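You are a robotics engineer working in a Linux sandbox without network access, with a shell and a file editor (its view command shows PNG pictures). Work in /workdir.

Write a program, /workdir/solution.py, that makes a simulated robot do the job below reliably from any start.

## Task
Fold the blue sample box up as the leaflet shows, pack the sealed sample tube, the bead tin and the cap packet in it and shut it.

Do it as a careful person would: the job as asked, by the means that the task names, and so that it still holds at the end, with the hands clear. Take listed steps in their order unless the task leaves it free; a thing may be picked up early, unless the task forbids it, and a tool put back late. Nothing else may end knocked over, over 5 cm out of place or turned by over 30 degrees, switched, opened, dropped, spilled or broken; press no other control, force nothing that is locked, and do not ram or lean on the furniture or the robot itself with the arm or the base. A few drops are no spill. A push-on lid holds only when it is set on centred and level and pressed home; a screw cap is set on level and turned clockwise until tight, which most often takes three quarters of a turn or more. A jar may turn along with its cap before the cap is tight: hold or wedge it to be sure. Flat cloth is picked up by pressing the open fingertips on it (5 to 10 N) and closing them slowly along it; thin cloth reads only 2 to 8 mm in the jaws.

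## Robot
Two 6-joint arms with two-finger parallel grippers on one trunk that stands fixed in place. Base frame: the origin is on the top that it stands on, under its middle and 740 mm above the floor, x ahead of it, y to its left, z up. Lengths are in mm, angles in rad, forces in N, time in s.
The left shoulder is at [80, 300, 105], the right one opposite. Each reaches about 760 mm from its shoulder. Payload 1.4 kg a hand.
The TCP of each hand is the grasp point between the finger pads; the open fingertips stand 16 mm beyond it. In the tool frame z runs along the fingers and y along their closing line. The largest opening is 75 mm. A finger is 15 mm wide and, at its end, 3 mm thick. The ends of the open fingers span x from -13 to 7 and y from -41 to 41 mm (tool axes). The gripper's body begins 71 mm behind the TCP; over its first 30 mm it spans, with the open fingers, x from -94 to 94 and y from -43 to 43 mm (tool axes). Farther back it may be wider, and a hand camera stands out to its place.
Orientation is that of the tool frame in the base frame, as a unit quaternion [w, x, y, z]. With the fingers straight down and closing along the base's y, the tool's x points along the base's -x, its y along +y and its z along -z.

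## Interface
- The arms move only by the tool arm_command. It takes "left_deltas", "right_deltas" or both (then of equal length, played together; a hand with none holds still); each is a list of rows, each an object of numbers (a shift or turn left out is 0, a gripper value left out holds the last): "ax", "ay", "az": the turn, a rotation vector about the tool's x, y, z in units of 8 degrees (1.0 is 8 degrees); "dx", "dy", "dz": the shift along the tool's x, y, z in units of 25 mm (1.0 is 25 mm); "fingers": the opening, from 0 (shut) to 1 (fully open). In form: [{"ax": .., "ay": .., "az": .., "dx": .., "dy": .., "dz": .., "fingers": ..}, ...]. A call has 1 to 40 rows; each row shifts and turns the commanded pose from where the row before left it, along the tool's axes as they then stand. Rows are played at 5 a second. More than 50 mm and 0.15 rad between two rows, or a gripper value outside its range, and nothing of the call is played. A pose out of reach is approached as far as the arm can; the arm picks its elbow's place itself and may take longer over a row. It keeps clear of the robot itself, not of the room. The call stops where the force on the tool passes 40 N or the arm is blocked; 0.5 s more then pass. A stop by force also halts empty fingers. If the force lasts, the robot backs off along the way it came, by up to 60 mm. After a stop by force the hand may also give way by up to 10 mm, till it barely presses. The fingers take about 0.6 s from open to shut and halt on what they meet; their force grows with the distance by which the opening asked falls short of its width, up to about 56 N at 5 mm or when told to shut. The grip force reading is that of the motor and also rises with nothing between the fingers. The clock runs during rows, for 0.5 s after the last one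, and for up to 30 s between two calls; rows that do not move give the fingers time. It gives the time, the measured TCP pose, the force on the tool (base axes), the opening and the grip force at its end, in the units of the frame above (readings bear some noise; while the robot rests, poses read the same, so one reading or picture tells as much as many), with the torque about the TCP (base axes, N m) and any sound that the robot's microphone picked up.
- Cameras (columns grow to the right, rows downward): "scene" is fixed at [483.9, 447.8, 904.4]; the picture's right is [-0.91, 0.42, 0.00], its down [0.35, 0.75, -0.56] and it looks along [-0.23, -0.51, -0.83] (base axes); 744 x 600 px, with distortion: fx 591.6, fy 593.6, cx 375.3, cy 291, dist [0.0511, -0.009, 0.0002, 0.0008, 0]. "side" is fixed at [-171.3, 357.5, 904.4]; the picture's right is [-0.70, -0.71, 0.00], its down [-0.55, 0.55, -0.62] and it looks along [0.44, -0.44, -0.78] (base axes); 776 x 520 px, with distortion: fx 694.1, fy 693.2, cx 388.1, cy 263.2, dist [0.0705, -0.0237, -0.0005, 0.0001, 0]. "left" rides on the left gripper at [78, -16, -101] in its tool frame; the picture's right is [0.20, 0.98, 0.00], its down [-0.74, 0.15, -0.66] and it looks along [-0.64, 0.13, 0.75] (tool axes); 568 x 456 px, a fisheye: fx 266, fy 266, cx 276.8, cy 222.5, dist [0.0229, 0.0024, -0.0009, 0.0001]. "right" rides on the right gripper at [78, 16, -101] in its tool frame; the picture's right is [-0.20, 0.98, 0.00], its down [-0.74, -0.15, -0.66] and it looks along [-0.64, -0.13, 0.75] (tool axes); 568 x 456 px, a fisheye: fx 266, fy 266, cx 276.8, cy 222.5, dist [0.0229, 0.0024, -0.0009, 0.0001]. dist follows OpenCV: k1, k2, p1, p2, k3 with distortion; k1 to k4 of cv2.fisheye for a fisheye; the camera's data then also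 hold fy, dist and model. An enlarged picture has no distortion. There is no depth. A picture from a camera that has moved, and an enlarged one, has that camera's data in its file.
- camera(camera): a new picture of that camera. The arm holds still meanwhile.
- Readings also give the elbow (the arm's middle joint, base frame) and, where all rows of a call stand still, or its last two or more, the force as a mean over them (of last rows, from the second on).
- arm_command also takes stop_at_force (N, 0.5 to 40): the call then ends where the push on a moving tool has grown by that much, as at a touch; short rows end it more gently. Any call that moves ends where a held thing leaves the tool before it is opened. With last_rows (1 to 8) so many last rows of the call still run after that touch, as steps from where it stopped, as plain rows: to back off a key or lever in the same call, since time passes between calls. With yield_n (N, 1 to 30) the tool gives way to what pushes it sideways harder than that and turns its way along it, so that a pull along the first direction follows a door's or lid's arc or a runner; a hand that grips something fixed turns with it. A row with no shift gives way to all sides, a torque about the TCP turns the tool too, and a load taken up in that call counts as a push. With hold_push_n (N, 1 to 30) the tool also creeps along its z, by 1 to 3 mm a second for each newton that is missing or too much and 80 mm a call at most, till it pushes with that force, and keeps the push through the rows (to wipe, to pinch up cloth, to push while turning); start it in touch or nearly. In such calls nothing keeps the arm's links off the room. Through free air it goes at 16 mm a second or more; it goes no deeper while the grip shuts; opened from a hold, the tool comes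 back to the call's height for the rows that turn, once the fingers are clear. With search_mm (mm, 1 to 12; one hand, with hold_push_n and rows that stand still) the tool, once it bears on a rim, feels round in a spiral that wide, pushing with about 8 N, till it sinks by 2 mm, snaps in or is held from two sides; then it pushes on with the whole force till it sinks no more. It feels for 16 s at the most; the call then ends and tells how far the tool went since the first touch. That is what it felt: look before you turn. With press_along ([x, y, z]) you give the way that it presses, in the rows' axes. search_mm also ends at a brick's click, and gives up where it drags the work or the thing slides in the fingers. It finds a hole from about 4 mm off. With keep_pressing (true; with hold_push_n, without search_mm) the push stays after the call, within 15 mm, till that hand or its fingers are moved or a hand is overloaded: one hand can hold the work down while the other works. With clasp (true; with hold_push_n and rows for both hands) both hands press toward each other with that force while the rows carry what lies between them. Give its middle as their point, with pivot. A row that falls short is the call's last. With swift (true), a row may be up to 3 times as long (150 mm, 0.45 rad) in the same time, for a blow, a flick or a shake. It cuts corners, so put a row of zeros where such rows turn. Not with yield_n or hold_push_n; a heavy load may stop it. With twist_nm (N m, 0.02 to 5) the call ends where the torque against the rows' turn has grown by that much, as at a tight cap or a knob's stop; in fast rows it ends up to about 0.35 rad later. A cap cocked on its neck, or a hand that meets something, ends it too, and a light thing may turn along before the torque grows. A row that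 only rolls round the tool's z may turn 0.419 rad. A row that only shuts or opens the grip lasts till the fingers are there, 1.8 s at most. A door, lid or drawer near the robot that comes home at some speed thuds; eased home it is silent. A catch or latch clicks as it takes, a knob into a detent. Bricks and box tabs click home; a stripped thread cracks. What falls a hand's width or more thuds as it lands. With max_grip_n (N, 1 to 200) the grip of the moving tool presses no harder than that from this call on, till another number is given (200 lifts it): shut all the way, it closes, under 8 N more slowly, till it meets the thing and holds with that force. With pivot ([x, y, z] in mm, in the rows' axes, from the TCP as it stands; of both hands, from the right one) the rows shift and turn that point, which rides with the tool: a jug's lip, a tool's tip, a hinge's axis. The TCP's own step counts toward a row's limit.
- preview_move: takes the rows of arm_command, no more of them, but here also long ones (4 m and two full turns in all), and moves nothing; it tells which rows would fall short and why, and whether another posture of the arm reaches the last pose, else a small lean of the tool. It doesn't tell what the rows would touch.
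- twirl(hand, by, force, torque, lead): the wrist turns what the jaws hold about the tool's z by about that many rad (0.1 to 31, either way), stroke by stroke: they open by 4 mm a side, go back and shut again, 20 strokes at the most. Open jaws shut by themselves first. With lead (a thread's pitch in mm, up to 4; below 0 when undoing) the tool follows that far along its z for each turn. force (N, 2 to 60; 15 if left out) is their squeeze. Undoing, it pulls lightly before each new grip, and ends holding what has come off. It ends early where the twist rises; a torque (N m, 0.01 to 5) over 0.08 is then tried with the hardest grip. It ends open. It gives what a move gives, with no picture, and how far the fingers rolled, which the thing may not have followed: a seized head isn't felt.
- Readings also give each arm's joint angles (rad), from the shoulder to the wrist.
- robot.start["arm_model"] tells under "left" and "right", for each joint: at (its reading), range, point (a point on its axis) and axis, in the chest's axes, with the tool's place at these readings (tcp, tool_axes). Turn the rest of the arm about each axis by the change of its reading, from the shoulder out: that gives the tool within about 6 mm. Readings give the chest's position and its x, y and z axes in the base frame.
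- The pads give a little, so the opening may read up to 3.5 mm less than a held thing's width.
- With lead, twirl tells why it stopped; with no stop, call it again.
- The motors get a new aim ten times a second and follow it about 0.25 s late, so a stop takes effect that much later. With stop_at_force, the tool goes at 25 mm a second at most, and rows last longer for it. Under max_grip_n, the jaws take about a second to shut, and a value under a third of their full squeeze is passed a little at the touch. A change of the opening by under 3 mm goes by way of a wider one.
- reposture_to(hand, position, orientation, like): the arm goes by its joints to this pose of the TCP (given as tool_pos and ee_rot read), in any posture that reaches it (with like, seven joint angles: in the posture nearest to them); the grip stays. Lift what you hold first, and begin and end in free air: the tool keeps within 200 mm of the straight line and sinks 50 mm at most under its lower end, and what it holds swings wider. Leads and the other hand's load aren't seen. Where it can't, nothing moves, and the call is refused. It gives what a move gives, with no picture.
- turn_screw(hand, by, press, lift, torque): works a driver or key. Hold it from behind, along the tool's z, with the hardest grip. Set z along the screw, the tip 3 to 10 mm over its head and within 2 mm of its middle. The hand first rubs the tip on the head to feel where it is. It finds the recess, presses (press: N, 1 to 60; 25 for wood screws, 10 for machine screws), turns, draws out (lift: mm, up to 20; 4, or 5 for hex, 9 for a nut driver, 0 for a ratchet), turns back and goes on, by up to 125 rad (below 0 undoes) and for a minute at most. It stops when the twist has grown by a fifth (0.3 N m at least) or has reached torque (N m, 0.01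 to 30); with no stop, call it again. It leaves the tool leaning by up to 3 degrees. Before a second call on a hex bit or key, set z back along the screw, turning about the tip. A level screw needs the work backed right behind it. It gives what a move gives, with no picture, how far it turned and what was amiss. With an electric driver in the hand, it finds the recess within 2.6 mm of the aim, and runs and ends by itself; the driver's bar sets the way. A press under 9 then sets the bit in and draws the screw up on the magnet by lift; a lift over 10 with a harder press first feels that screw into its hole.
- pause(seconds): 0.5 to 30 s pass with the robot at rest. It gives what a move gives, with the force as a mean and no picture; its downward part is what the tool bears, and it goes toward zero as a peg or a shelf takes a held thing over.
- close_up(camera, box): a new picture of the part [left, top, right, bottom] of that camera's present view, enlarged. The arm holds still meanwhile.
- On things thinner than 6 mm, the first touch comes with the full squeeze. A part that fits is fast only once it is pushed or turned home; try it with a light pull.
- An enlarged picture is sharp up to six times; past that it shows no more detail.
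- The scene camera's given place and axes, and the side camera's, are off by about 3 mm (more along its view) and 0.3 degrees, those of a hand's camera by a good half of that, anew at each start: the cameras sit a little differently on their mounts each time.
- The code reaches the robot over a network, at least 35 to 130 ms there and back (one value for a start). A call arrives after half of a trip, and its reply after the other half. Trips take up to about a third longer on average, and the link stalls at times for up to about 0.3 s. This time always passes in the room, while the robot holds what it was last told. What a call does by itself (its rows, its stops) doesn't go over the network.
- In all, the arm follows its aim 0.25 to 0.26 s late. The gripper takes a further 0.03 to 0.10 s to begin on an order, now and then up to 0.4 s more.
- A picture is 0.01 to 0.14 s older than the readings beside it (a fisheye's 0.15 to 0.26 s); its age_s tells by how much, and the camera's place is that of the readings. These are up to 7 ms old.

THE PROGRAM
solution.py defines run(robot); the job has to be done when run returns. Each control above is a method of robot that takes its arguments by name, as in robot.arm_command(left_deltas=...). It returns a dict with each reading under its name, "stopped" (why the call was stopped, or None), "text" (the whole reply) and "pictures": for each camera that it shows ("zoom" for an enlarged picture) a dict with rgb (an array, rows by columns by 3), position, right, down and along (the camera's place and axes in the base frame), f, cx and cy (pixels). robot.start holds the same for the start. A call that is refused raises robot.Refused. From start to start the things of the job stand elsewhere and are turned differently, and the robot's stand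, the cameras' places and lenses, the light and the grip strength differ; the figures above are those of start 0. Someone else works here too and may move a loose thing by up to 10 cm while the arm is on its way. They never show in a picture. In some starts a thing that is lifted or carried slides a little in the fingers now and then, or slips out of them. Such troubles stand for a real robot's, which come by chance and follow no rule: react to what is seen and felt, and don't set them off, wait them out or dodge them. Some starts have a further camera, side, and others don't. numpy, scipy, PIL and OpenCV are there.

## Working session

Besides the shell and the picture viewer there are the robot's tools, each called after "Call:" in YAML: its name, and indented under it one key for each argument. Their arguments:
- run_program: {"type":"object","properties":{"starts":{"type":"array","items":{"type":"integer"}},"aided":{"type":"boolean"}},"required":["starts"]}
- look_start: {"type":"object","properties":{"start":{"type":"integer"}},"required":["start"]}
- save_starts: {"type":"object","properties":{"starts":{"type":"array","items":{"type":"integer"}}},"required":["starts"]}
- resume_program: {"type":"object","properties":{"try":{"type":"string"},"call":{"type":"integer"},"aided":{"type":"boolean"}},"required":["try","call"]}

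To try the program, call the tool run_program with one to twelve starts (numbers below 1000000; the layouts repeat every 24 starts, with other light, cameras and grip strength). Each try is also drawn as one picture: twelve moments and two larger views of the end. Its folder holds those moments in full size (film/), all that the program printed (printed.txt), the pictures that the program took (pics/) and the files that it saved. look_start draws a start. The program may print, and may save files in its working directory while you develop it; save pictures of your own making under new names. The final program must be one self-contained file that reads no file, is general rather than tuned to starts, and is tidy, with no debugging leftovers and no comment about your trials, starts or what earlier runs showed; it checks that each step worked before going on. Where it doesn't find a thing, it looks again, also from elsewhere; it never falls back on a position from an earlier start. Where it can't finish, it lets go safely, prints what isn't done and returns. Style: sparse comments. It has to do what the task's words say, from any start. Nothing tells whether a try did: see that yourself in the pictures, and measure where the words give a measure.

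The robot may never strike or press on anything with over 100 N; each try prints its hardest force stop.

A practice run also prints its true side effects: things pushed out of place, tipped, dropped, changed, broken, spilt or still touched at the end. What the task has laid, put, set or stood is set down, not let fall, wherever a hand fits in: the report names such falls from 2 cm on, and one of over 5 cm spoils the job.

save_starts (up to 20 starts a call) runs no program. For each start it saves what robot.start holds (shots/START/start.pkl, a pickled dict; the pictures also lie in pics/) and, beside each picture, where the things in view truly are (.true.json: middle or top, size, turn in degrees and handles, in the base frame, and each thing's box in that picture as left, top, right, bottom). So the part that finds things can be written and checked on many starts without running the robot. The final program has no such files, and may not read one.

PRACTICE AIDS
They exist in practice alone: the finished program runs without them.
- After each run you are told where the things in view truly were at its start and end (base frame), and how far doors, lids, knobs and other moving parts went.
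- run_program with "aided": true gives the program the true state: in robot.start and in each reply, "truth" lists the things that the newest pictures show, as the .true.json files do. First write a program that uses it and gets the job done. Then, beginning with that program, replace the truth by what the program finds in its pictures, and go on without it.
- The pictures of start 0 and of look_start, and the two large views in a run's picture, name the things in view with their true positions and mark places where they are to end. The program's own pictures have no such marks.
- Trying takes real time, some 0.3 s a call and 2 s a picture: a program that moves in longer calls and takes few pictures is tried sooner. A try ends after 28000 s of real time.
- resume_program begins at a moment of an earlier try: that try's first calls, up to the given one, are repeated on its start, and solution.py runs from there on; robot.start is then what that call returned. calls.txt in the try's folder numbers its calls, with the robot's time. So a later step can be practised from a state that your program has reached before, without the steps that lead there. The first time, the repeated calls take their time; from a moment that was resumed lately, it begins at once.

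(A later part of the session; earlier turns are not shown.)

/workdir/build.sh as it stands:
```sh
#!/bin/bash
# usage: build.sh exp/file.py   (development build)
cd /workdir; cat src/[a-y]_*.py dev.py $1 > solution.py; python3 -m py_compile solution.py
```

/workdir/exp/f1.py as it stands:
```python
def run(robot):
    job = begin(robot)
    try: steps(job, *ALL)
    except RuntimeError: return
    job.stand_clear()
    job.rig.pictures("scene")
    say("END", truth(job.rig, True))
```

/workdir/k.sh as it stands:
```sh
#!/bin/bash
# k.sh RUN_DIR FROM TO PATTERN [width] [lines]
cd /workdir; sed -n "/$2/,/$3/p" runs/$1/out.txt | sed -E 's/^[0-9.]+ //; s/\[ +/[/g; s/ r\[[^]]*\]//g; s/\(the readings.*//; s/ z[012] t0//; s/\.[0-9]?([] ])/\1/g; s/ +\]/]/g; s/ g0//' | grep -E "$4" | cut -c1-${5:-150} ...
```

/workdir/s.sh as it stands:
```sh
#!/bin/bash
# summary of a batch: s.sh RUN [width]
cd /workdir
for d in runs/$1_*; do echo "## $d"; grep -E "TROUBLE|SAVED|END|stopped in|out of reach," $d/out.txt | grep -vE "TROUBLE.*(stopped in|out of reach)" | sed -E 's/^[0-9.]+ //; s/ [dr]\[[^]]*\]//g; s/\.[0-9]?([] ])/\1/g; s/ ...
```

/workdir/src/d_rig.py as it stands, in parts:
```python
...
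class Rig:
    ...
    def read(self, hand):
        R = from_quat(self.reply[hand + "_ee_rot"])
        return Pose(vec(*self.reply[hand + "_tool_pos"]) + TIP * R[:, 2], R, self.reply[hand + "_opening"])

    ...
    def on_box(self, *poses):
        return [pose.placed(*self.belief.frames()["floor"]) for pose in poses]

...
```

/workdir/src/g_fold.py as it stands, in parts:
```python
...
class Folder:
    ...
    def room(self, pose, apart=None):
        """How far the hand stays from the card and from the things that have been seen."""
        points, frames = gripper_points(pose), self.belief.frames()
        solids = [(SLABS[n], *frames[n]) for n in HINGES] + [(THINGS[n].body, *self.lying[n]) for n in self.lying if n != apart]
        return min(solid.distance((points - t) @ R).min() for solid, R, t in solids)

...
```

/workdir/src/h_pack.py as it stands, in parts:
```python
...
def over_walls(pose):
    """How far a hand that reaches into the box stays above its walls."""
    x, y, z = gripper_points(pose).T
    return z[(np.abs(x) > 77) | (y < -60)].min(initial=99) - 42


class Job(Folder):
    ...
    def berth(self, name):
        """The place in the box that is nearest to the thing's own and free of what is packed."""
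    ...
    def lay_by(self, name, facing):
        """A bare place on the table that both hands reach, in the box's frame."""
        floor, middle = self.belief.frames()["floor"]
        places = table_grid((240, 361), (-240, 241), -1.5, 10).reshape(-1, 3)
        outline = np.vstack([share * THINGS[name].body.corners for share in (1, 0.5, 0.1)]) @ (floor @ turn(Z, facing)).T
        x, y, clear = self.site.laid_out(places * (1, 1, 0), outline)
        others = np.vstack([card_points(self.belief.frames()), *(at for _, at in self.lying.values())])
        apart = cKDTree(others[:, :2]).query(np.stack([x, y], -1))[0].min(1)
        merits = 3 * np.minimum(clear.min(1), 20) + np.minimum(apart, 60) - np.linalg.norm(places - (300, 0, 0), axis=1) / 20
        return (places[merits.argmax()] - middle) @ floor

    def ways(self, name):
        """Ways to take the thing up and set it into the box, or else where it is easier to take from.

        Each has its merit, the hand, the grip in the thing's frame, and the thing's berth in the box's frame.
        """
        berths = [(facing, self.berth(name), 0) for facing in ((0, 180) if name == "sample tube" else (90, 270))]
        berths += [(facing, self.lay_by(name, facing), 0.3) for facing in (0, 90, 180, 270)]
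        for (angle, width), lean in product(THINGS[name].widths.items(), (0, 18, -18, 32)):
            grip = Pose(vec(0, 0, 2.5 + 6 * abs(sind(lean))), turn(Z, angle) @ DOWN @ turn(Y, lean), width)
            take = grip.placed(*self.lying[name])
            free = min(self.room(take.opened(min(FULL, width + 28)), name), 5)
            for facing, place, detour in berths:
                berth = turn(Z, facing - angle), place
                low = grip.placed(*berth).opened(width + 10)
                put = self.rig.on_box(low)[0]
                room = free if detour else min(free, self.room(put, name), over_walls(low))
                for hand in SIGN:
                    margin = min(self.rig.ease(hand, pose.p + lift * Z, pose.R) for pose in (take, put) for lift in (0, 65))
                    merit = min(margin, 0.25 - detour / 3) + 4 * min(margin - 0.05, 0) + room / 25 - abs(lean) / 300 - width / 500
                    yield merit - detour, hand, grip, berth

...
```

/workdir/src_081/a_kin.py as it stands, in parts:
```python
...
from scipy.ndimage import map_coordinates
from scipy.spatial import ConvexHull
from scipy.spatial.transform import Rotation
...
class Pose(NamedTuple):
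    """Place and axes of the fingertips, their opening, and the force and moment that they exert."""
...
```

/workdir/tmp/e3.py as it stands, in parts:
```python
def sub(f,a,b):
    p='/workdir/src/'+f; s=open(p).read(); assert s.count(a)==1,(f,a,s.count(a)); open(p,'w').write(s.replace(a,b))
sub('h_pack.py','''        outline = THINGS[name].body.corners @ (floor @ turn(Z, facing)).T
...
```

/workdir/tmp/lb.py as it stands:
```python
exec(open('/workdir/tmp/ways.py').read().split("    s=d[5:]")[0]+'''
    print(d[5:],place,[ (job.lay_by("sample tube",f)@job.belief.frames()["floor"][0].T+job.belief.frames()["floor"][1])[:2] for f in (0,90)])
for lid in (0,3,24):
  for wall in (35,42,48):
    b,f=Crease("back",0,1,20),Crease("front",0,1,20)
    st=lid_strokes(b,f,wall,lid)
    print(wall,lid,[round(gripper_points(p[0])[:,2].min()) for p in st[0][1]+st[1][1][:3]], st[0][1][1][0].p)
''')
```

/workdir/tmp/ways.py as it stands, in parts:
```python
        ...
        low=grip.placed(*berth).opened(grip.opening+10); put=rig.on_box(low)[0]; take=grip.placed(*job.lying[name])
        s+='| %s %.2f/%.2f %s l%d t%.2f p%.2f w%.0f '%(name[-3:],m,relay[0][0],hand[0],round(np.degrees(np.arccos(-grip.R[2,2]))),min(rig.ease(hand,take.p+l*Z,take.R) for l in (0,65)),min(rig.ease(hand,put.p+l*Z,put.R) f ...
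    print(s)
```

```bash
cd /workdir && sed -i 's/from scipy.spatial import ConvexHull/from scipy.spatial import ConvexHull, cKDTree/' src/a_kin.py && sed -i 's/card_points(self.belief.frames()), \*(at/card_points(self.belief.frames()), middle, *(at/' src/h_pack.py && ./build.sh exp/f1.py && python3 tmp/lb.py | head -22 && python3 tmp/ways.py | cut -c1-150 | tail -22 | awk '{print $1, $(NF-21), $(NF-20), $(NF-13),$(NF-12), $(NF-5), $(NF-4)}' | head -0
```

```text
080_start48 [ 310. -153.  180.] [array([300.,   0.]), array([300., -50.])]
080_start51 [297. 105.  -2.] [array([330., -40.]), array([300., -80.])]
080_start53 [ 322. -153.  180.] [array([300., -10.]), array([320., -50.])]
080_start55 [312. -99. 180.] [array([360.,  30.]), array([330.,  90.])]
080_start58 [ 293. -106.  181.] [array([300.,  40.]), array([360.,  60.])]
080_start59 [ 321. -153.  180.] [array([300.,   0.]), array([360.,  10.])]
080_start60 [ 311. -198. -180.] [array([260., -50.]), array([240., 170.])]
080_start67 [ 308. -114.  181.] [array([300.,  30.]), array([300., -10.])]
080_start69 [ 300. -100.  181.] [array([300.,  40.]), array([360.,  90.])]
080_start70 [ 339. -158.  166.] [array([350., 240.]), array([240., -90.])]
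081_start72 [ 309. -138.  180.] [array([300.,  10.]), array([360.,  40.])]
081_start73 [310. 140.   0.] [array([ 330., -230.]), array([360., -50.])]
081_start74 [ 312. -142.  179.] [array([300.,   0.]), array([360.,  20.])]
081_start75 [312.  94.  -0.] [array([330., -50.]), array([310., -90.])]
081_start76 [298. 102.  -0.] [array([350., -40.]), array([330., -90.])]
081_start77 [ 338. -170.  166.] [array([310., -20.]), array([240., -60.])]
081_start78 [ 313. -106.  180.] [array([300.,  40.]), array([300.,  80.])]
081_start80 [ 334. -174.  165.] [array([360., 130.]), array([360.,  20.])]
081_start81 [ 300. -109. -180.] [array([300.,  30.]), array([360.,  80.])]
081_start87 [ 338. -175. -195.] [array([300., -20.]), array([350.,  20.])]
081_start89 [ 326. -118. -180.] [array([270.,  20.]), array([360.,  70.])]
081_start92 [ 338. -169. -194.] [array([330., 150.]), array([360., 190.])]
```

```bash
cd /workdir && cat > tmp/e4.py <<'E'
def sub(f,a,b):
    p='/workdir/src/'+f; s=open(p).read(); assert s.count(a)==1,(f,a,s.count(a)); open(p,'w').write(s.replace(a,b))
sub('h_pack.py','''        merits = 3 * np.minimum(clear.min(1), 20) + np.minimum(apart, 60) - np.linalg.norm(places - (300, 0, 0), axis=1) / 20
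        return (places[merits.argmax()] - middle) @ floor
''','''        gaps = np.minimum(clear.min(1) - 5, apart - 25)
        best = np.argmax(np.minimum(gaps, 10) + np.minimum(apart, 70) / 5 - np.linalg.norm(places - (300, 0, 0), axis=1) / 40)
        return (places[best] - middle) @ floor, gaps[best]
''')
sub('h_pack.py','''"""A bare place on the table that both hands reach, in the box's frame."""''','''"""A bare place on the table that both hands reach, in the box's frame, and the room to spare there."""''')
sub('h_pack.py','''[(facing, self.berth(name), 0) for''','''[(facing, self.berth(name), 0, 0) for''')
sub('h_pack.py','''(facing, self.lay_by(name, facing), 0.3)''','''(facing, *self.lay_by(name, facing), 0.3)''')
sub('h_pack.py','''for facing, place, detour in berths:''','''for facing, place, gap, detour in berths:''')
sub('h_pack.py','''room = free if detour else min(free, self.room(put, name), over_walls(low))''','''room = min(free, self.room(put, name), gap if detour else over_walls(low))''')
E
python3 tmp/e4.py; ./build.sh exp/f1.py; python3 - <<'E'
s=open('/workdir/tmp/ways.py').read()
s=s.replace("    print(s)","    print(s[:250])").replace("s+='| %s %.2f/%.2f %s l%d t%.2f p%.2f w%.0f '%(name[-3:],m,relay[0][0],hand[0],","s+='| %s %.2f/%.2f %s '%(name[-3:],m,relay[0][0],(rig.on_box(Pose(relay[0][3][1],np.eye(3),0))[0].p[:2],round(np.degrees(np.arctan2(*(relay[0][3][0])[1::-1,0]))),relay[0][1][0]) if relay[0][0]>m else '')\n        (hand[0],")
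open('/workdir/tmp/ways2.py','w').write(s)
E
time python3 tmp/ways2.py | sed 's/array//g'
```

```text
080_start48 [ 310. -153.  180.] | ube -0.82/-0.00 (([300.,   0.]), 180, 'l') | tin 0.18/-0.04  | ket 0.31/-0.03  
080_start51 [297. 105.  -2.] | ube 0.21/-0.00  | tin -0.29/-0.33  | ket -0.32/-0.17 (([300., -60.]), 90, 'r') 
080_start53 [ 322. -153.  180.] | ube -0.39/-0.00 (([300.,   0.]), 180, 'l') | tin 0.14/-0.04  | ket 0.31/-0.03  
080_start55 [312. -99. 180.] | ube 0.27/-0.00  | tin -0.26/-0.25 (([340.,  60.]), 0, 'l') | ket 0.10/-0.09  
080_start58 [ 293. -106.  181.] | ube 0.02/-0.06  | tin 0.30/-0.04  | ket 0.31/-0.03  
080_start59 [ 321. -153.  180.] | ube -0.84/-0.00 (([340.,  10.]), 90, 'l') | tin -0.54/-0.04 (([300.,  10.]), 90, 'l') | ket 0.31/-0.03  
080_start60 [ 311. -198. -180.] | ube 0.34/-0.00  | tin -0.96/-0.04 (([260., -40.]), 60, 'l') | ket -0.06/-0.03 (([240., -40.]), -90, 'l') 
080_start67 [ 308. -114.  181.] | ube -0.05/-0.00 (([300.,  40.]), 180, 'l') | tin 0.17/-0.04  | ket 0.27/-0.03  
080_start69 [ 300. -100.  181.] | ube 0.15/-0.00  | tin 0.30/-0.04  | ket 0.31/-0.03  
080_start70 [ 339. -158.  166.] | ube 0.34/-0.00  | tin 0.12/-0.10  | ket 0.22/-0.03  
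081_start72 [ 309. -138.  180.] | ube -0.13/-0.00 (([360.,  40.]), 90, 'l') | tin 0.24/-0.04  | ket 0.31/-0.03  
081_start73 [310. 140.   0.] | ube -0.06/-0.00 (([ 350., -230.]), -180, 'r') | tin 0.29/-0.05  | ket 0.22/-0.03  
081_start74 [ 312. -142.  179.] | ube -0.17/-0.00 (([360.,  30.]), 90, 'l') | tin 0.14/-0.04  | ket 0.31/-0.03  
081_start75 [312.  94.  -0.] | ube 0.20/-0.00  | tin -0.16/-0.19  | ket -0.44/-0.30 (([300., -70.]), 90, 'r') 
081_start76 [298. 102.  -0.] | ube 0.19/-0.00  | tin -0.17/-0.29  | ket 0.17/-0.03  
081_start77 [ 338. -170.  166.] | ube -0.27/-0.00 (([240., -50.]), 90, 'l') | tin 0.17/-0.04  | ket 0.29/-0.03  
081_start78 [ 313. -106.  180.] | ube -0.02/-0.00 (([300.,  90.]), 90, 'l') | tin 0.22/-0.04  | ket 0.31/-0.03  
081_start80 [ 334. -174.  165.] | ube 0.27/-0.00  | tin 0.20/-0.10  | ket 0.01/-0.05  
081_start81 [ 300. -109. -180.] | ube -0.07/-0.00 (([360.,  90.]), 90, 'l') | tin 0.15/-0.04  | ket 0.25/-0.03  
081_start87 [ 338. -175. -195.] | ube 0.34/-0.00  | tin 0.12/-0.05  | ket 0.16/-0.03  
081_start89 [ 326. -118. -180.] | ube 0.29/-0.00  | tin 0.11/-0.07  | ket 0.21/-0.03  
081_start92 [ 338. -169. -194.] | ube 0.34/-0.00  | tin 0.20/-0.06  | ket 0.18/-0.09  
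real	0m35.695s
user	0m45.082s
sys	0m0.942s
```

Call:
run_program:
  starts: [97,102,99,85]
  aided: true

```text
start 97: the program ran to its end; ended at 981 s after 504 calls; force stops 1, the hardest at 49 N; side effects: none; picture: runs/082_start97/film.png
truly, at the start (base frame, mm): blue sample box middle [244.0, 209.0, 2.0], turned 14.0 degrees; sealed sample tube middle [257.0, -151.0, 21.0], turned -170.0 degrees; blue sample box inside top [244.0, 210.0, 3.0], turned 14.0 degrees; bead tin middle [281.0, -49.0, 18.0], turned -170.0 degrees; cap packet middle [199.0, -65.0, 18.0], turned -166.0 degrees; blue sample box right back ear middle [322.0, 322.0, 2.0], turned to 0.0 degrees (shut 90.0, open 0.0); blue sample box right side middle [344.0, 234.0, 2.0], turned to 0.0 degrees (shut 90.0, open 0.0); blue sample box right lid wing middle [290.0, 405.0, 2.0], turned to 0.0 degrees (shut 90.0, open 0.0); blue sample box right front ear middle [367.0, 144.0, 2.0], turned to -0.0 degrees (shut 90.0, open 0.0); blue sample box back wall middle [222.0, 297.0, 2.0], turned to -0.0 degrees (shut 90.0, open 0.0); blue sample box lid middle [201.0, 380.0, 2.0], turned to 0.0 degrees (shut 90.0, open 0.0); blue sample box front wall middle [267.0, 121.0, 2.0], turned to -0.0 degrees (shut 90.0, open 0.0); blue sample box wall top middle [273.0, 97.0, 2.0], turned to -0.0 degrees (shut 90.0, open 0.0); box leaflet middle [577.0, 93.0, 133.0], turned -88.0 degrees; sample board middle [248.0, -101.0, 7.0], turned -170.0 degrees; blue sample box inner wall middle [279.0, 73.0, 2.0], turned to 0.0 degrees (shut 90.0, open 0.0)
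truly, at the end (base frame, mm): blue sample box middle [328.0, 116.0, 2.0], turned 2.0 degrees; sealed sample tube middle [325.0, 146.0, 16.0], turned -178.0 degrees; blue sample box inside top [328.0, 118.0, 3.0], turned 2.0 degrees; bead tin middle [296.0, 90.0, 13.0], turned -77.0 degrees; cap packet middle [364.0, 95.0, 13.0], turned -87.0 degrees; yellow wiping cloth middle [341.0, 567.0, 16.0], its own corners [[251.0, 547.0, 12.0], [286.0, 487.0, 1.0], [382.0, 484.0, 1.0], [370.0, 665.0, 1.0]], 35% lying open; short silver tube middle [297.0, -630.0, 63.0], turned -90.0 degrees; short black tube middle [355.0, -630.0, 63.0], turned -90.0 degrees; short black tube middle [239.0, -630.0, 63.0], turned -90.0 degrees; short black tube middle [413.0, -630.0, 63.0], turned -90.0 degrees; blue sample box back wall middle [325.0, 186.0, 23.0], turned to 87.1 degrees (shut 90.0, open 0.0); blue sample box left back ear middle [268.0, 179.0, 23.0], turned to 89.5 degrees (shut 90.0, open 0.0); blue sample box right back ear middle [382.0, 184.0, 23.0], turned to 89.5 degrees (shut 90.0, open 0.0); short black tube middle [471.0, -630.0, 63.0], turned -90.0 degrees; green wiping cloth middle [109.0, 568.0, 19.0], its own corners [[83.0, 637.0, 1.0], [20.0, 557.0, 19.0], [61.0, 526.0, 15.0], [170.0, 650.0, 1.0]], 29% lying open; blue sample box lid middle [328.0, 123.0, 44.0], turned to 93.0 degrees (shut 90.0, open 0.0)
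truly, parts that move: blue sample box right back ear turns from 90 (shut) to 0 (open) degrees: 0 at the start, -21 to 159 on the way, 89.5 at the end; blue sample box right side turns from 90 (shut) to 0 (open) degrees: 0 at the start, 0 to 145.9 on the way, 89.1 at the end; blue sample box right lid wing turns from 90 (shut) to 0 (open) degrees: 0 at the start, 0 to 166.6 on the way, 96.7 at the end; blue sample box right front ear turns from 90 (shut) to 0 (open) degrees: -0 at the start, -20.7 to 150.9 on the way, 89.5 at the end; blue sample box back wall turns from 90 (shut) to 0 (open) degrees: -0 at the start, -0.3 to 90.6 on the way, 87.1 at the end; blue sample box lid turns from 90 (shut) to 0 (open) degrees: 0 at the start, -0.2 to 93 on the way, 93 at the end; blue sample box front wall turns from 90 (shut) to 0 (open) degrees: -0 at the start, -0.2 to 91.1 on the way, 89.4 at the end; blue sample box wall top turns from 90 (shut) to 0 (open) degrees: -0 at the start, -0 to 110.1 on the way, 82.2 at the end

start 102: the program ran to its end; ended at 820 s after 446 calls; force stops 2, the hardest at 40 N; side effects: none; picture: runs/082_start102/film.png
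truly, at the start (base frame, mm): blue sample box middle [203.0, -123.0, 2.0], turned 168.0 degrees; sealed sample tube middle [274.0, 372.0, 21.0], turned 9.0 degrees; blue sample box inside top [203.0, -125.0, 3.0], turned 168.0 degrees; bead tin middle [247.0, 271.0, 18.0], turned 9.0 degrees; cap packet middle [330.0, 284.0, 18.0], turned 13.0 degrees; sample board middle [282.0, 322.0, 7.0], turned 9.0 degrees; blue sample box left back ear middle [284.0, -233.0, 2.0], turned to 0.0 degrees (shut 90.0, open 0.0); blue sample box left lid wing middle [256.0, -318.0, 2.0], turned to 0.0 degrees (shut 90.0, open 0.0); blue sample box left side middle [304.0, -145.0, 2.0], turned to 0.0 degrees (shut 90.0, open 0.0); blue sample box back wall middle [184.0, -212.0, 2.0], turned to -0.0 degrees (shut 90.0, open 0.0); blue sample box lid middle [166.0, -295.0, 2.0], turned to 0.0 degrees (shut 90.0, open 0.0); blue sample box left front ear middle [323.0, -54.0, 2.0], turned to -0.0 degrees (shut 90.0, open 0.0); green wiping cloth middle [242.0, -518.0, 19.0], its own corners [[267.0, -587.0, 1.0], [330.0, -507.0, 19.0], [292.0, -480.0, 19.0], [179.0, -600.0, 1.0]], 28% lying open; blue sample box lid flap middle [148.0, -374.0, 2.0], turned to 0.0 degrees (shut 90.0, open 0.0); blue sample box front wall middle [222.0, -34.0, 2.0], turned to -0.0 degrees (shut 90.0, open 0.0); blue sample box right lid wing middle [74.0, -278.0, 2.0], turned to 0.0 degrees (shut 90.0, open 0.0)
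truly, at the end (base frame, mm): blue sample box middle [309.0, -99.0, 2.0], turned 179.0 degrees; sealed sample tube middle [312.0, -128.0, 16.0], turned -2.0 degrees; blue sample box inside top [309.0, -100.0, 3.0], turned 179.0 degrees; bead tin middle [342.0, -78.0, 13.0], turned -23.0 degrees; cap packet middle [278.0, -77.0, 13.0], turned -91.0 degrees; green wiping cloth middle [242.0, -518.0, 19.0], its own corners [[267.0, -587.0, 1.0], [330.0, -507.0, 19.0], [292.0, -480.0, 19.0], [179.0, -600.0, 1.0]], 28% lying open; sample board middle [282.0, 322.0, 7.0], turned 9.0 degrees; blue sample box back wall middle [308.0, -169.0, 23.0], turned to 87.3 degrees (shut 90.0, open 0.0); blue sample box right back ear middle [251.0, -163.0, 23.0], turned to 89.7 degrees (shut 90.0, open 0.0); blue sample box left back ear middle [365.0, -166.0, 23.0], turned to 89.7 degrees (shut 90.0, open 0.0); yellow wiping cloth middle [8.0, -514.0, 16.0], its own corners [[98.0, -496.0, 12.0], [63.0, -422.0, 1.0], [-35.0, -432.0, 2.0], [-19.0, -614.0, 1.0]], 36% lying open; short black tube middle [111.0, 680.0, 63.0], turned 90.0 degrees; blue sample box lid middle [309.0, -106.0, 42.0], turned to 94.8 degrees (shut 90.0, open 0.0); blue sample box right lid wing middle [234.0, -102.0, 26.0], turned to 94.6 degrees (shut 90.0, open 0.0); blue sample box left lid wing middle [385.0, -105.0, 26.0], turned to 96.1 degrees (shut 90.0, open 0.0); blue sample box right side middle [228.0, -97.0, 23.0], turned to 89.5 degrees (shut 90.0, open 0.0)
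truly, parts that move: blue sample box left back ear turns from 90 (shut) to 0 (open) degrees: 0 at the start, -17.1 to 159.7 on the way, 89.7 at the end; blue sample box left lid wing turns from 90 (shut) to 0 (open) degrees: 0 at the start, -0.3 to 166.2 on the way, 96.1 at the end; blue sample box left side turns from 90 (shut) to 0 (open) degrees: 0 at the start, 0 to 142.2 on the way, 89.5 at the end; blue sample box back wall turns from 90 (shut) to 0 (open) degrees: -0 at the start, -0.4 to 90.6 on the way, 87.3 at the end; blue sample box lid turns from 90 (shut) to 0 (open) degrees: 0 at the start, -0.2 to 94.8 on the way, 94.8 at the end; blue sample box left front ear turns from 90 (shut) to 0 (open) degrees: -0 at the start, -17.1 to 146.6 on the way, 89.5 at the end; blue sample box lid flap turns from 90 (shut) to 0 (open) degrees: 0 at the start, 0 to 101.1 on the way, 84.7 at the end; blue sample box front wall turns from 90 (shut) to 0 (open) degrees: -0 at the start, -0.2 to 96.1 on the way, 89.3 at the end

start 99: the program ran to its end; ended at 1006 s after 560 calls; force stops 0; side effects: none; picture: runs/082_start99/film.png
truly, at the start (base frame, mm): blue sample box middle [65.0, 150.0, 2.0], turned -93.0 degrees; sealed sample tube middle [206.0, -123.0, 21.0], turned -94.0 degrees; blue sample box inside top [66.0, 150.0, 3.0], turned -93.0 degrees; bead tin middle [115.0, -75.0, 18.0], turned -94.0 degrees; cap packet middle [109.0, -158.0, 18.0], turned -90.0 degrees; box leaflet middle [510.0, 190.0, 133.0], turned -103.0 degrees; blue sample box left lid wing middle [249.0, 232.0, 2.0], turned to 0.0 degrees (shut 90.0, open 0.0); blue sample box lid flap middle [321.0, 135.0, 2.0], turned to 0.0 degrees (shut 90.0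, open 0.0); blue sample box lid middle [241.0, 140.0, 2.0], turned to 0.0 degrees (shut 90.0, open 0.0); blue sample box left back ear middle [161.0, 248.0, 2.0], turned to 0.0 degrees (shut 90.0, open 0.0); short black tube middle [421.0, -580.0, 63.0], turned -90.0 degrees; short black tube middle [363.0, -580.0, 63.0], turned -90.0 degrees; short black tube middle [305.0, -580.0, 63.0], turned -90.0 degrees; blue sample box back wall middle [155.0, 145.0, 2.0], turned to -0.0 degrees (shut 90.0, open 0.0); blue sample box right lid wing middle [238.0, 47.0, 2.0], turned to 0.0 degrees (shut 90.0, open 0.0); sample board middle [157.0, -119.0, 7.0], turned -94.0 degrees
truly, at the end (base frame, mm): blue sample box middle [314.0, 106.0, 2.0], turned 1.0 degrees; sealed sample tube middle [312.0, 145.0, 16.0], turned 1.0 degrees; blue sample box inside top [314.0, 108.0, 3.0], turned 1.0 degrees; bead tin middle [282.0, 81.0, 13.0], turned 87.0 degrees; cap packet middle [345.0, 84.0, 13.0], turned -89.0 degrees; short black tube middle [305.0, -580.0, 63.0], turned -90.0 degrees; short black tube middle [363.0, -580.0, 63.0], turned -90.0 degrees; short silver tube middle [247.0, -580.0, 63.0], turned -90.0 degrees; short black tube middle [421.0, -580.0, 63.0], turned -90.0 degrees; short black tube middle [189.0, -580.0, 63.0], turned -90.0 degrees; yellow wiping cloth middle [292.0, 614.0, 16.0], its own corners [[202.0, 596.0, 12.0], [237.0, 522.0, 1.0], [335.0, 532.0, 2.0], [319.0, 714.0, 1.0]], 36% lying open; filler carriage middle [365.0, -700.0, 182.0], slid to 0.0 (shut 0.0, open 407.0); filler tool head middle [311.0, -700.0, 249.0], slid to 0.0 (shut 0.0, open 40.0); blue sample box back wall middle [312.0, 176.0, 23.0], turned to 87.3 degrees (shut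 90.0, open 0.0); blue sample box left back ear middle [255.0, 171.0, 23.0], turned to 89.7 degrees (shut 90.0, open 0.0); blue sample box right back ear middle [369.0, 173.0, 23.0], turned to 89.8 degrees (shut 90.0, open 0.0)
truly, parts that move: blue sample box left lid wing turns from 90 (shut) to 0 (open) degrees: 0 at the start, 0 to 164.8 on the way, 95 at the end; blue sample box lid flap turns from 90 (shut) to 0 (open) degrees: 0 at the start, 0 to 97.6 on the way, 84.5 at the end; blue sample box lid turns from 90 (shut) to 0 (open) degrees: 0 at the start, -0.3 to 95 on the way, 95 at the end; blue sample box left back ear turns from 90 (shut) to 0 (open) degrees: 0 at the start, -16.8 to 152 on the way, 89.7 at the end; blue sample box back wall turns from 90 (shut) to 0 (open) degrees: -0 at the start, -0.3 to 90.6 on the way, 87.3 at the end; blue sample box right lid wing turns from 90 (shut) to 0 (open) degrees: 0 at the start, 0 to 164.1 on the way, 94.5 at the end; blue sample box right back ear turns from 90 (shut) to 0 (open) degrees: 0 at the start, -25.4 to 162.3 on the way, 89.8 at the end; blue sample box right side turns from 90 (shut) to 0 (open) degrees: 0 at the start, 0 to 147.6 on the way, 89.5 at the end

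start 85: the program ran to its end; ended at 940 s after 516 calls; force stops 3, the hardest at 40 N; side effects: none; picture: runs/082_start85/film.png
truly, at the start (base frame, mm): blue sample box middle [197.0, -170.0, 2.0], turned 104.0 degrees; sealed sample tube middle [194.0, 58.0, 21.0], turned -166.0 degrees; blue sample box inside top [195.0, -171.0, 3.0], turned 104.0 degrees; bead tin middle [213.0, 160.0, 18.0], turned -166.0 degrees; cap packet middle [131.0, 140.0, 18.0], turned -162.0 degrees; blue sample box left front ear middle [312.0, -248.0, 2.0], turned to -0.0 degrees (shut 90.0, open 0.0); blue sample box inner wall middle [333.0, -137.0, 2.0], turned to 0.0 degrees (shut 90.0, open 0.0); blue sample box left side middle [222.0, -270.0, 2.0], turned to 0.0 degrees (shut 90.0, open 0.0); blue sample box wall top middle [309.0, -142.0, 2.0], turned to -0.0 degrees (shut 90.0, open 0.0); blue sample box front wall middle [285.0, -148.0, 2.0], turned to -0.0 degrees (shut 90.0, open 0.0); blue sample box left back ear middle [134.0, -292.0, 2.0], turned to 0.0 degrees (shut 90.0, open 0.0); blue sample box right front ear middle [262.0, -48.0, 2.0], turned to -0.0 degrees (shut 90.0, open 0.0); sample board middle [182.0, 106.0, 7.0], turned -166.0 degrees; blue sample box back wall middle [109.0, -192.0, 2.0], turned to -0.0 degrees (shut 90.0, open 0.0); blue sample box right side middle [172.0, -70.0, 2.0], turned to 0.0 degrees (shut 90.0, open 0.0); green wiping cloth middle [242.0, -618.0, 19.0], its own corners [[267.0, -687.0, 1.0], [330.0, -607.0, 19.0], [292.0, -580.0, 19.0], [179.0, -700.0, 1.0]], 28% lying open
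truly, at the end (base frame, mm): blue sample box middle [331.0, -80.0, 2.0], turned 178.0 degrees; sealed sample tube middle [330.0, -107.0, 16.0], turned -2.0 degrees; blue sample box inside top [331.0, -81.0, 3.0], turned 178.0 degrees; cap packet middle [300.0, -53.0, 13.0], turned -92.0 degrees; green wiping cloth middle [242.0, -618.0, 19.0], its own corners [[267.0, -687.0, 1.0], [330.0, -607.0, 19.0], [292.0, -580.0, 19.0], [179.0, -700.0, 1.0]], 28% lying open; blue sample box back wall middle [328.0, -150.0, 23.0], turned to 87.3 degrees (shut 90.0, open 0.0); blue sample box right back ear middle [271.0, -143.0, 23.0], turned to 89.6 degrees (shut 90.0, open 0.0); blue sample box left back ear middle [386.0, -148.0, 23.0], turned to 89.5 degrees (shut 90.0, open 0.0); blue sample box lid middle [331.0, -87.0, 41.0], turned to 95.6 degrees (shut 90.0, open 0.0); sample board middle [182.0, 106.0, 7.0], turned -166.0 degrees; yellow wiping cloth middle [8.0, -614.0, 16.0], its own corners [[98.0, -596.0, 12.0], [63.0, -522.0, 1.0], [-35.0, -532.0, 2.0], [-19.0, -714.0, 1.0]], 36% lying open; blue sample box right lid wing middle [254.0, -82.0, 25.0], turned to 89.8 degrees (shut 90.0, open 0.0); blue sample box right side middle [249.0, -77.0, 23.0], turned to 89.7 degrees (shut 90.0, open 0.0); blue sample box left lid wing middle [407.0, -88.0, 25.0], turned to 93.4 degrees (shut 90.0, open 0.0); blue sample box left side middle [413.0, -83.0, 23.0], turned to 89.7 degrees (shut 90.0, open 0.0); blue sample box lid flap middle [333.0, -22.0, 21.0], turned to 83.9 degrees (shut 90.0, open 0.0)
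truly, parts that move: blue sample box left front ear turns from 90 (shut) to 0 (open) degrees: -0 at the start, -20.8 to 141.9 on the way, 89.5 at the end; blue sample box inner wall turns from 90 (shut) to 0 (open) degrees: 0 at the start, -1.5 to 108.8 on the way, 90.5 at the end; blue sample box left side turns from 90 (shut) to 0 (open) degrees: 0 at the start, 0 to 144.5 on the way, 89.7 at the end; blue sample box wall top turns from 90 (shut) to 0 (open) degrees: -0 at the start, -0 to 108.2 on the way, 88.6 at the end; blue sample box front wall turns from 90 (shut) to 0 (open) degrees: -0 at the start, -0.2 to 97 on the way, 89.3 at the end; blue sample box left back ear turns from 90 (shut) to 0 (open) degrees: 0 at the start, -20.9 to 158.7 on the way, 89.5 at the end; blue sample box right front ear turns from 90 (shut) to 0 (open) degrees: -0 at the start, -22.9 to 148.8 on the way, 89.5 at the end; blue sample box back wall turns from 90 (shut) to 0 (open) degrees: -0 at the start, -0.3 to 90.6 on the way, 87.3 at the end
```

```bash
cd /workdir && rm -rf src_082 && cp -r src src_082; ./s.sh 082 150
```

```text
## runs/082_start102
survey:23 raise_sides:108 turn_ears:162 curl_front:193 
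#201 roll_over:1660 |l [10 -103 22] o75  STOP row 6 40N
roll_front:223 
#272 stroke:1528 |r [82 186 -1 ] o69 g1  STOP row 2 40N
raise_wings:311 raise_flap:359 raise_back:380 pack:427 shut:443 
END back=87 hind+=90 hind-=90 lid=95 wing+=95 wing-=96 side+=90 
## runs/082_start85
survey:23 raise_sides:112 turn_ears:174 curl_front:227 
#242 roll_over:1660 |l [10 -94 26] o74  STOP row 5 40N
roll_front:282 
#305 stroke:1532 |r [-79 189 0] o62 g1  STOP row 2 40N
#340 stroke:1528 |r [85 184 0] o67  STOP row 4 40N
raise_wings:379 raise_flap:429 raise_back:450 pack:497 shut:513 
END back=87 hind+=90 hind-=90 lid=96 wing+=90 side+=90 wing-=93 side-=90 
## runs/082_start97
survey:23 raise_sides:110 turn_ears:165 curl_front:231 roll_front:250 
#301 stroke:1543 |l [54 188 9] o25 g2 wing+=126  STOP row 18 49N
raise_wings:359 raise_flap:386 raise_back:407 pack:483 shut:501 
END back=87 hind-=90 hind+=90 lid=93 
## runs/082_start99
survey:23 raise_sides:170 
#192 turn_ear:1589 |l [-74 102 62] o61   REACH row 4: joint 6 at its end (1 is at the shoulder); short by 4 mm and 0.017 rad)']
#193 withdraw:1338 |l [-75 111 74] o61   REACH row 4: joint 6 at its end (1 is at the shoulder); short by 19 mm and 0.07 rad)']
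#194 withdraw:1338 |l [-77 121 87 ] o61   REACH row 4: joint 6 at its end (1 is at the shoulder); short by 19 mm and 0.052 rad)']
#195 withdraw:1338 |l [-78 130 98] o61   REACH row 4: joint 6 at its end (1 is at the shoulder); short by 19 mm and 0.052 rad)']
turn_ears:242 curl_front:292 roll_front:304 raise_wings:397 raise_flap:443 raise_back:464 pack:541 shut:557 
END back=87 hind-=90 hind+=90 
05:13:00
```

View /workdir/runs/082_start99/film.png

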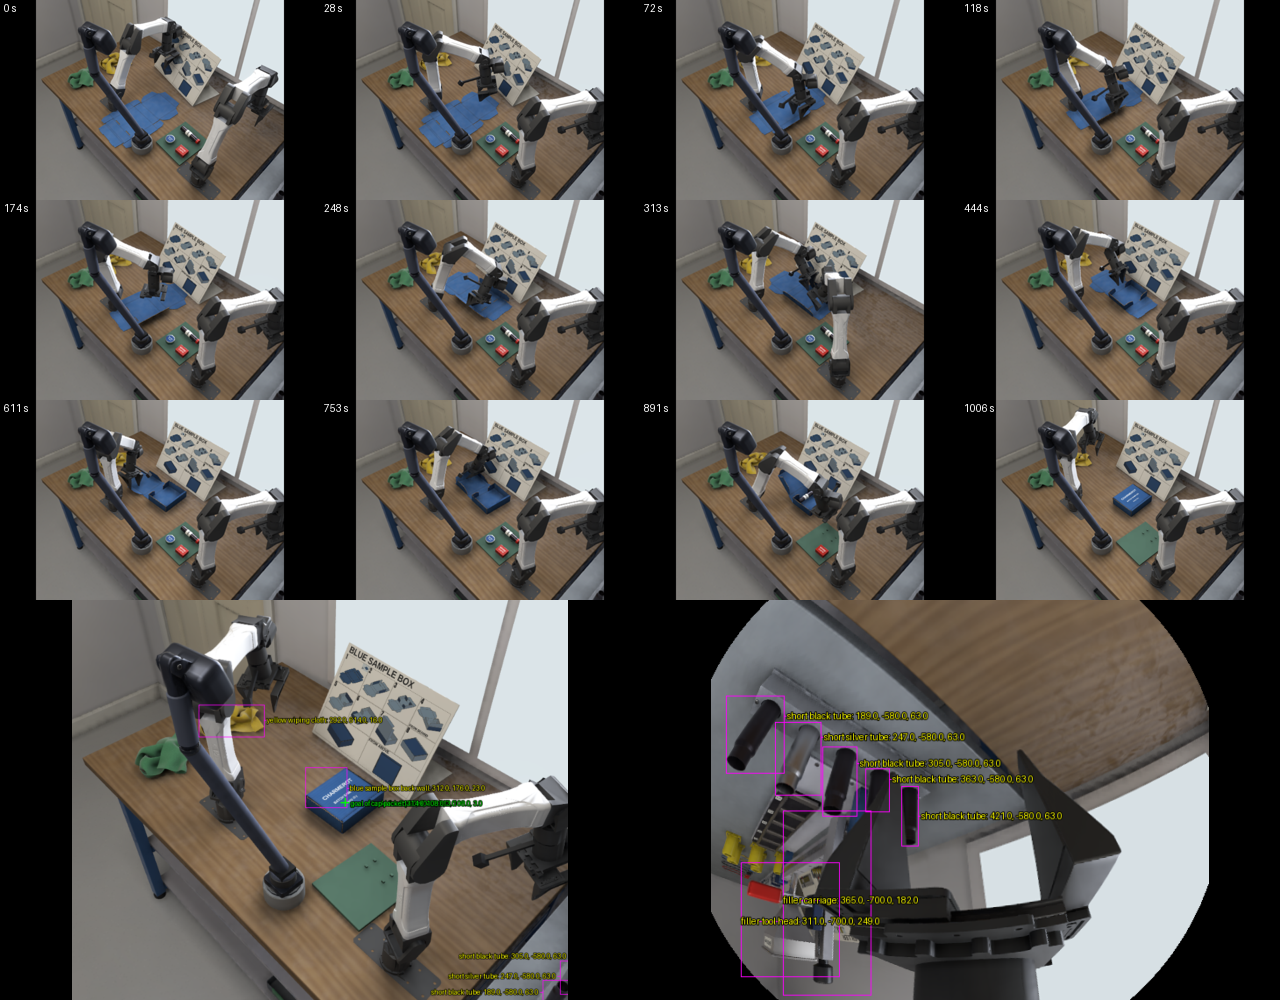

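```bash
cd /workdir && ./k.sh 082_start102 "===== roll_front" "SAVED roll_front" "roll_over|scan|heard" 150 14; ./k.sh 082_start85 "===== roll_front" "SAVED roll_front" "roll_over|scan|heard" 150 14; grep "SAVED curl" runs/082*/out.txt | cut -c1-190; ./k.sh 082_start99 "===== turn_ears" "SAVED turn_ears" "turn_ear|station|withdraw" 150 12;  for d in runs/082_*; do echo -n "$(basename $d): "; sed -n '/===== raise_wings/,/SAVED raise_flap/p' $d/out.txt | grep -E "scan|stopped in" | sed -E 's/.*scan (wing)?(.|flap) [-0-9]+\.\.[0-9]+ -> ([-0-9]+) true ([-0-9]+).*/\2\3(\4)/; s/.*stopped in.*/B/' | tr '\n' ' '; echo; done; ./k.sh 082_start97 "===== shut" "END" "shut|scan" 200 14
```

```text
#198 roll_over:1656 |l [9 -107 74] d[0 -0 -1] F[0 1 0] o75  
#200 roll_over:1659 |l [9 -108 25] d[0 -0 0] F[1 -2 7] o75  
#201 roll_over:1660 |l [10 -103 22] d[0 0 0] F[-1 -2 6] o75 box 325 -157 -180  ['stopped in row 6 (left hand): the force on the tool passed its limit 
   scan front 5..89 -> 17 true 15 inner 0..96 -> 3 true 9
#214 roll_over:1656 |l [10 -107 77] d[1 0 2] F[-1 0 0] o75  
#216 roll_over:1659 |l [11 -107 28] d[2 0 2] F[1 0 0] o75  
#217 roll_over:1660 |l [10 -37 58] d[1 1 3] F[0 -6 0] o75 rim=59 front=91 fore+=101 fore-=102  
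#219 roll_over:1661 |r [7 25 -2] d[6 0 -7] F[-2 1 26] o30 box 324 -157 -180 rim=97 inner=35 front=88 fore+=90 fore-=90 side-=90 side+=90  
#220 roll_over:1661 |l [11 -59 12] d[2 4 5] F[1 -4 11] o16 g30 inner=93 front=90 rim=75 side-=88 side+=88  
#220 roll_over:1661 |l [11 -59 12] d[2 4 5] F[1 -4 11] o16 g30  
#221 roll_over:1665 |l [9 -65 9] d[0 0 -0] F[1 -1 0] o9 g4 inner=97 rim=83  ['heard: click, click']
#222 roll_over:1666 |l [8 -66 63] d[0 0 0] F[1 -3 -1] o59  
#239 roll_over:1656 |l [9 -107 77] d[0 0 2] F[0 0 0] o75  
#241 roll_over:1659 |l [11 -107 27] d[2 -0 1] F[0 -2 5] o74  
#242 roll_over:1660 |l [10 -94 26] d[0 0 0] F[-1 -1 2] o74 box 291 -158 166  ['stopped in row 5 (left hand): the force on the tool passed its limit at
   scan front 5..89 -> 14 true 16 inner 0..96 -> 0 true 1
#255 roll_over:1656 |l [8 -109 77] d[-0 -1 2] F[1 0 2] o75  
#257 roll_over:1659 |l [8 -107 27] d[-0 0 2] F[-2 -1 0] o75  
#258 roll_over:1660 |l [9 -37 59] d[0 1 4] F[0 -6 2] o75 rim=52 front=90 fore+=97 fore-=98 side-=80  
#261 roll_over:1661 |r [3 21 2] d[1 -0 -5] F[-1 -5 16] o30 box 291 -158 165 inner=108 rim=70 fore+=90 fore-=90 side-=88 side+=88  
#261 roll_over:1661 |r [3 21 2] d[1 -0 -5] F[-1 -5 16] o30  
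#262 roll_over:1661 |l [10 -60 9] d[1 3 2] F[1 -3 3] o13 g1  
#262 roll_over:1661 |l [10 -60 9] d[1 3 2] F[1 -3 3] o13 g1  
#263 roll_over:1665 |l [8 -64 9] d[-0 1 0] F[1 -1 1] o10 g8 box 290 -158 165  
#264 roll_over:1665 |l [9 -64 9] d[0 1 0] F[1 -1 -1] o8 g26 rim=72  
#265 roll_over:1665 |l [8 -64 9] d[-0 0 0] F[-1 1 1] o10 g2 inner=103 rim=76  
runs/082_start102/out.txt:SAVED curl_front call 193 box 325 -158 -180 z2 t0 hind+=91 hind-=91 inner=9 rim=69 front=15 side+=83 fore+=82 side-=82 fore-=84 
runs/082_start85/out.txt:SAVED curl_front call 227 box 292 -166 180 z2 t0 hind+=91 hind-=91 rim=57 side+=82 fore-=80 front=15 side-=83 fore+=85 
runs/082_start97/out.txt:SAVED curl_front call 231 box 300 152 14 z2 t0 hind+=91 hind-=89 inner=5 rim=55 front=14 side+=83 fore-=81 side-=84 fore+=86 
runs/082_start99/out.txt:SAVED curl_front call 292 box 328 153 -2 z2 t0 inner=4 hind+=92 hind-=86 rim=56 front=29 side+=84 fore-=83 side-=82 fore+=84 
===== turn_ears
station [42] 18.5s [322 138  -0] margin 0.07 crowd 5
#177 turn_ears:1577 |l [0 136 72] d[0 -0 -0] F[0 1 0] o35  
#183 turn_ear:1589 |l [81 102 64] d[0 -1 -0] F[-1 -1 -1] o61  
#187 turn_ear:1595 |l [45 28 11] d[-2 -0 -0] F[-1 0 1] o35 hind+=162 side+=76  
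#189 turn_ear:1598 |l [24 85 61] d[0 -1 -1] F[-1 -1 -1] o35 hind+=93  
#192 turn_ear:1589 |l [-74 102 62] d[0 0 0] F[0 1 1] o61  ['left hand out of reach, approached as far as the arm can: row 4 (row 4: joint 6 at its end
TROUBLE turn_ears a pose was out of reach
#193 withdraw:1338 |l [-75 111 74] d[0 0 0] F[0 0 0] o61  ['left hand out of reach, approached as far as the arm can: row 4 (row 4: joint 6 at its end
#194 withdraw:1338 |l [-77 121 87] d[0 0 0] F[1 -1 0] o61  ['left hand out of reach, approached as far as the arm can: row 4 (row 4: joint 6 at its en
#195 withdraw:1338 |l [-78 130 98] d[0 0 0] F[0 -1 0] o61  ['left hand out of reach, approached as far as the arm can: row 4 (row 4: joint 6 at its en
#196 withdraw:1338 |r [-0 -122 73] d[0 -0 -1] F[0 1 -1] o74 box 323 149 0  
082_start102: -11(10) -33(31) -51(51) -95(97) B +2(0) +11(9) +28(27) +60(58) +94(95) flap9(8) flap28(25) flap36(31) flap54(52) flap62(58) 
082_start85: -10(8) -31(31) B -32(31) -51(52) -96(94) B +1(1) +10(9) +33(31) +52(51) +92(90) flap10(8) flap25(24) flap41(37) flap50(49) flap60(57) 
082_start97: +8(8) +23(22) +38(37) +50(47) +86(82) B +87(82) +99(97) -10(10) -29(28) -62(62) -97(95) flap9(8) flap33(30) flap56(53) 
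082_start99: +8(8) +33(32) +52(50) +96(95) -11(10) -22(21) -25(24) -31(31) -51(50) -65(63) -97(96) flap9(8) flap27(24) flap39(36) flap53(50) flap58(56) 
===== shut
#484 shut:1898 |l [0 257 38] d[0 0 -4] F[0 0 0] o57  
#485 shut:1898 |r [-0 -104 54] d[-0 2 -1] F[0 0 1] o0 g39  
#490 shut:1903 |l [1 186 41] d[1 0 -1] F[0 0 -1] o57 |r [0 -82 37] d[0 1 2] F[0 -1 1] o0 g39  
#491 shut:1903 |l [0 46 48] d[0 -0 -2] F[-1 -1 2] o58 g1 |r [1 -72 37] d[1 0 1] F[0 0 0] o0 g38 box 328 119 0 packet [40 -23  13] -90 t0 back=91 lid=69 hind-=90  
#492 shut:1903 |l [0 46 48] d[0 -0 -2] F[-1 1 3] o58 g1 |r [0 -73 86] d[0 -0 0] F[-1 -1 0] o35  
#493 shut:1903 |l [-3 44 42] d[-3 0 -3] F[1 -1 2] o58 g1 |r [0 -66 33] d[0 1 -0] F[2 1 0] o35 box 328 118 2 tube [2 28 16] -178 t25 tin [-28 -27  13] -77 t0 packet [41 -23  13] -88 t0 flap=90 back=87 
#494 shut:1903 |l [-3 44 42] d[-3 0 -3] F[-1 0 3] o58 g1 |r [1 -45 82] d[1 2 1] F[-3 -1 -1] o0 g37  
#495 shut:1903 |l [-0 53 45] d[-0 2 -4] F[1 0 0] o57 |r [-0 -47 47] d[-0 1 1] F[0 0 2] o0 g37 box 328 116 2 tube [2 26 16] -178 t27 tin [-27 -29  13] -77 t0 packet [41 -25  13] -87 t0 flap=86 lid=93  
#496 shut:1903 |l [-0 87 84] d[-0 1 -5] F[0 -1 0] o57 |r [-0 -46 116] d[-0 1 0] F[-2 0 0] o0 g36  
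   scan back 36..90 -> 87 true 87 lid 20..92 -> 92 true 93
SAVED shut call 501 box 328 116 2 back=87 rim=82 hind-=90 hind+=90 flap=86 lid=93 inner=97 front=89 fore-=90 wing+=97 wing-=95 
```

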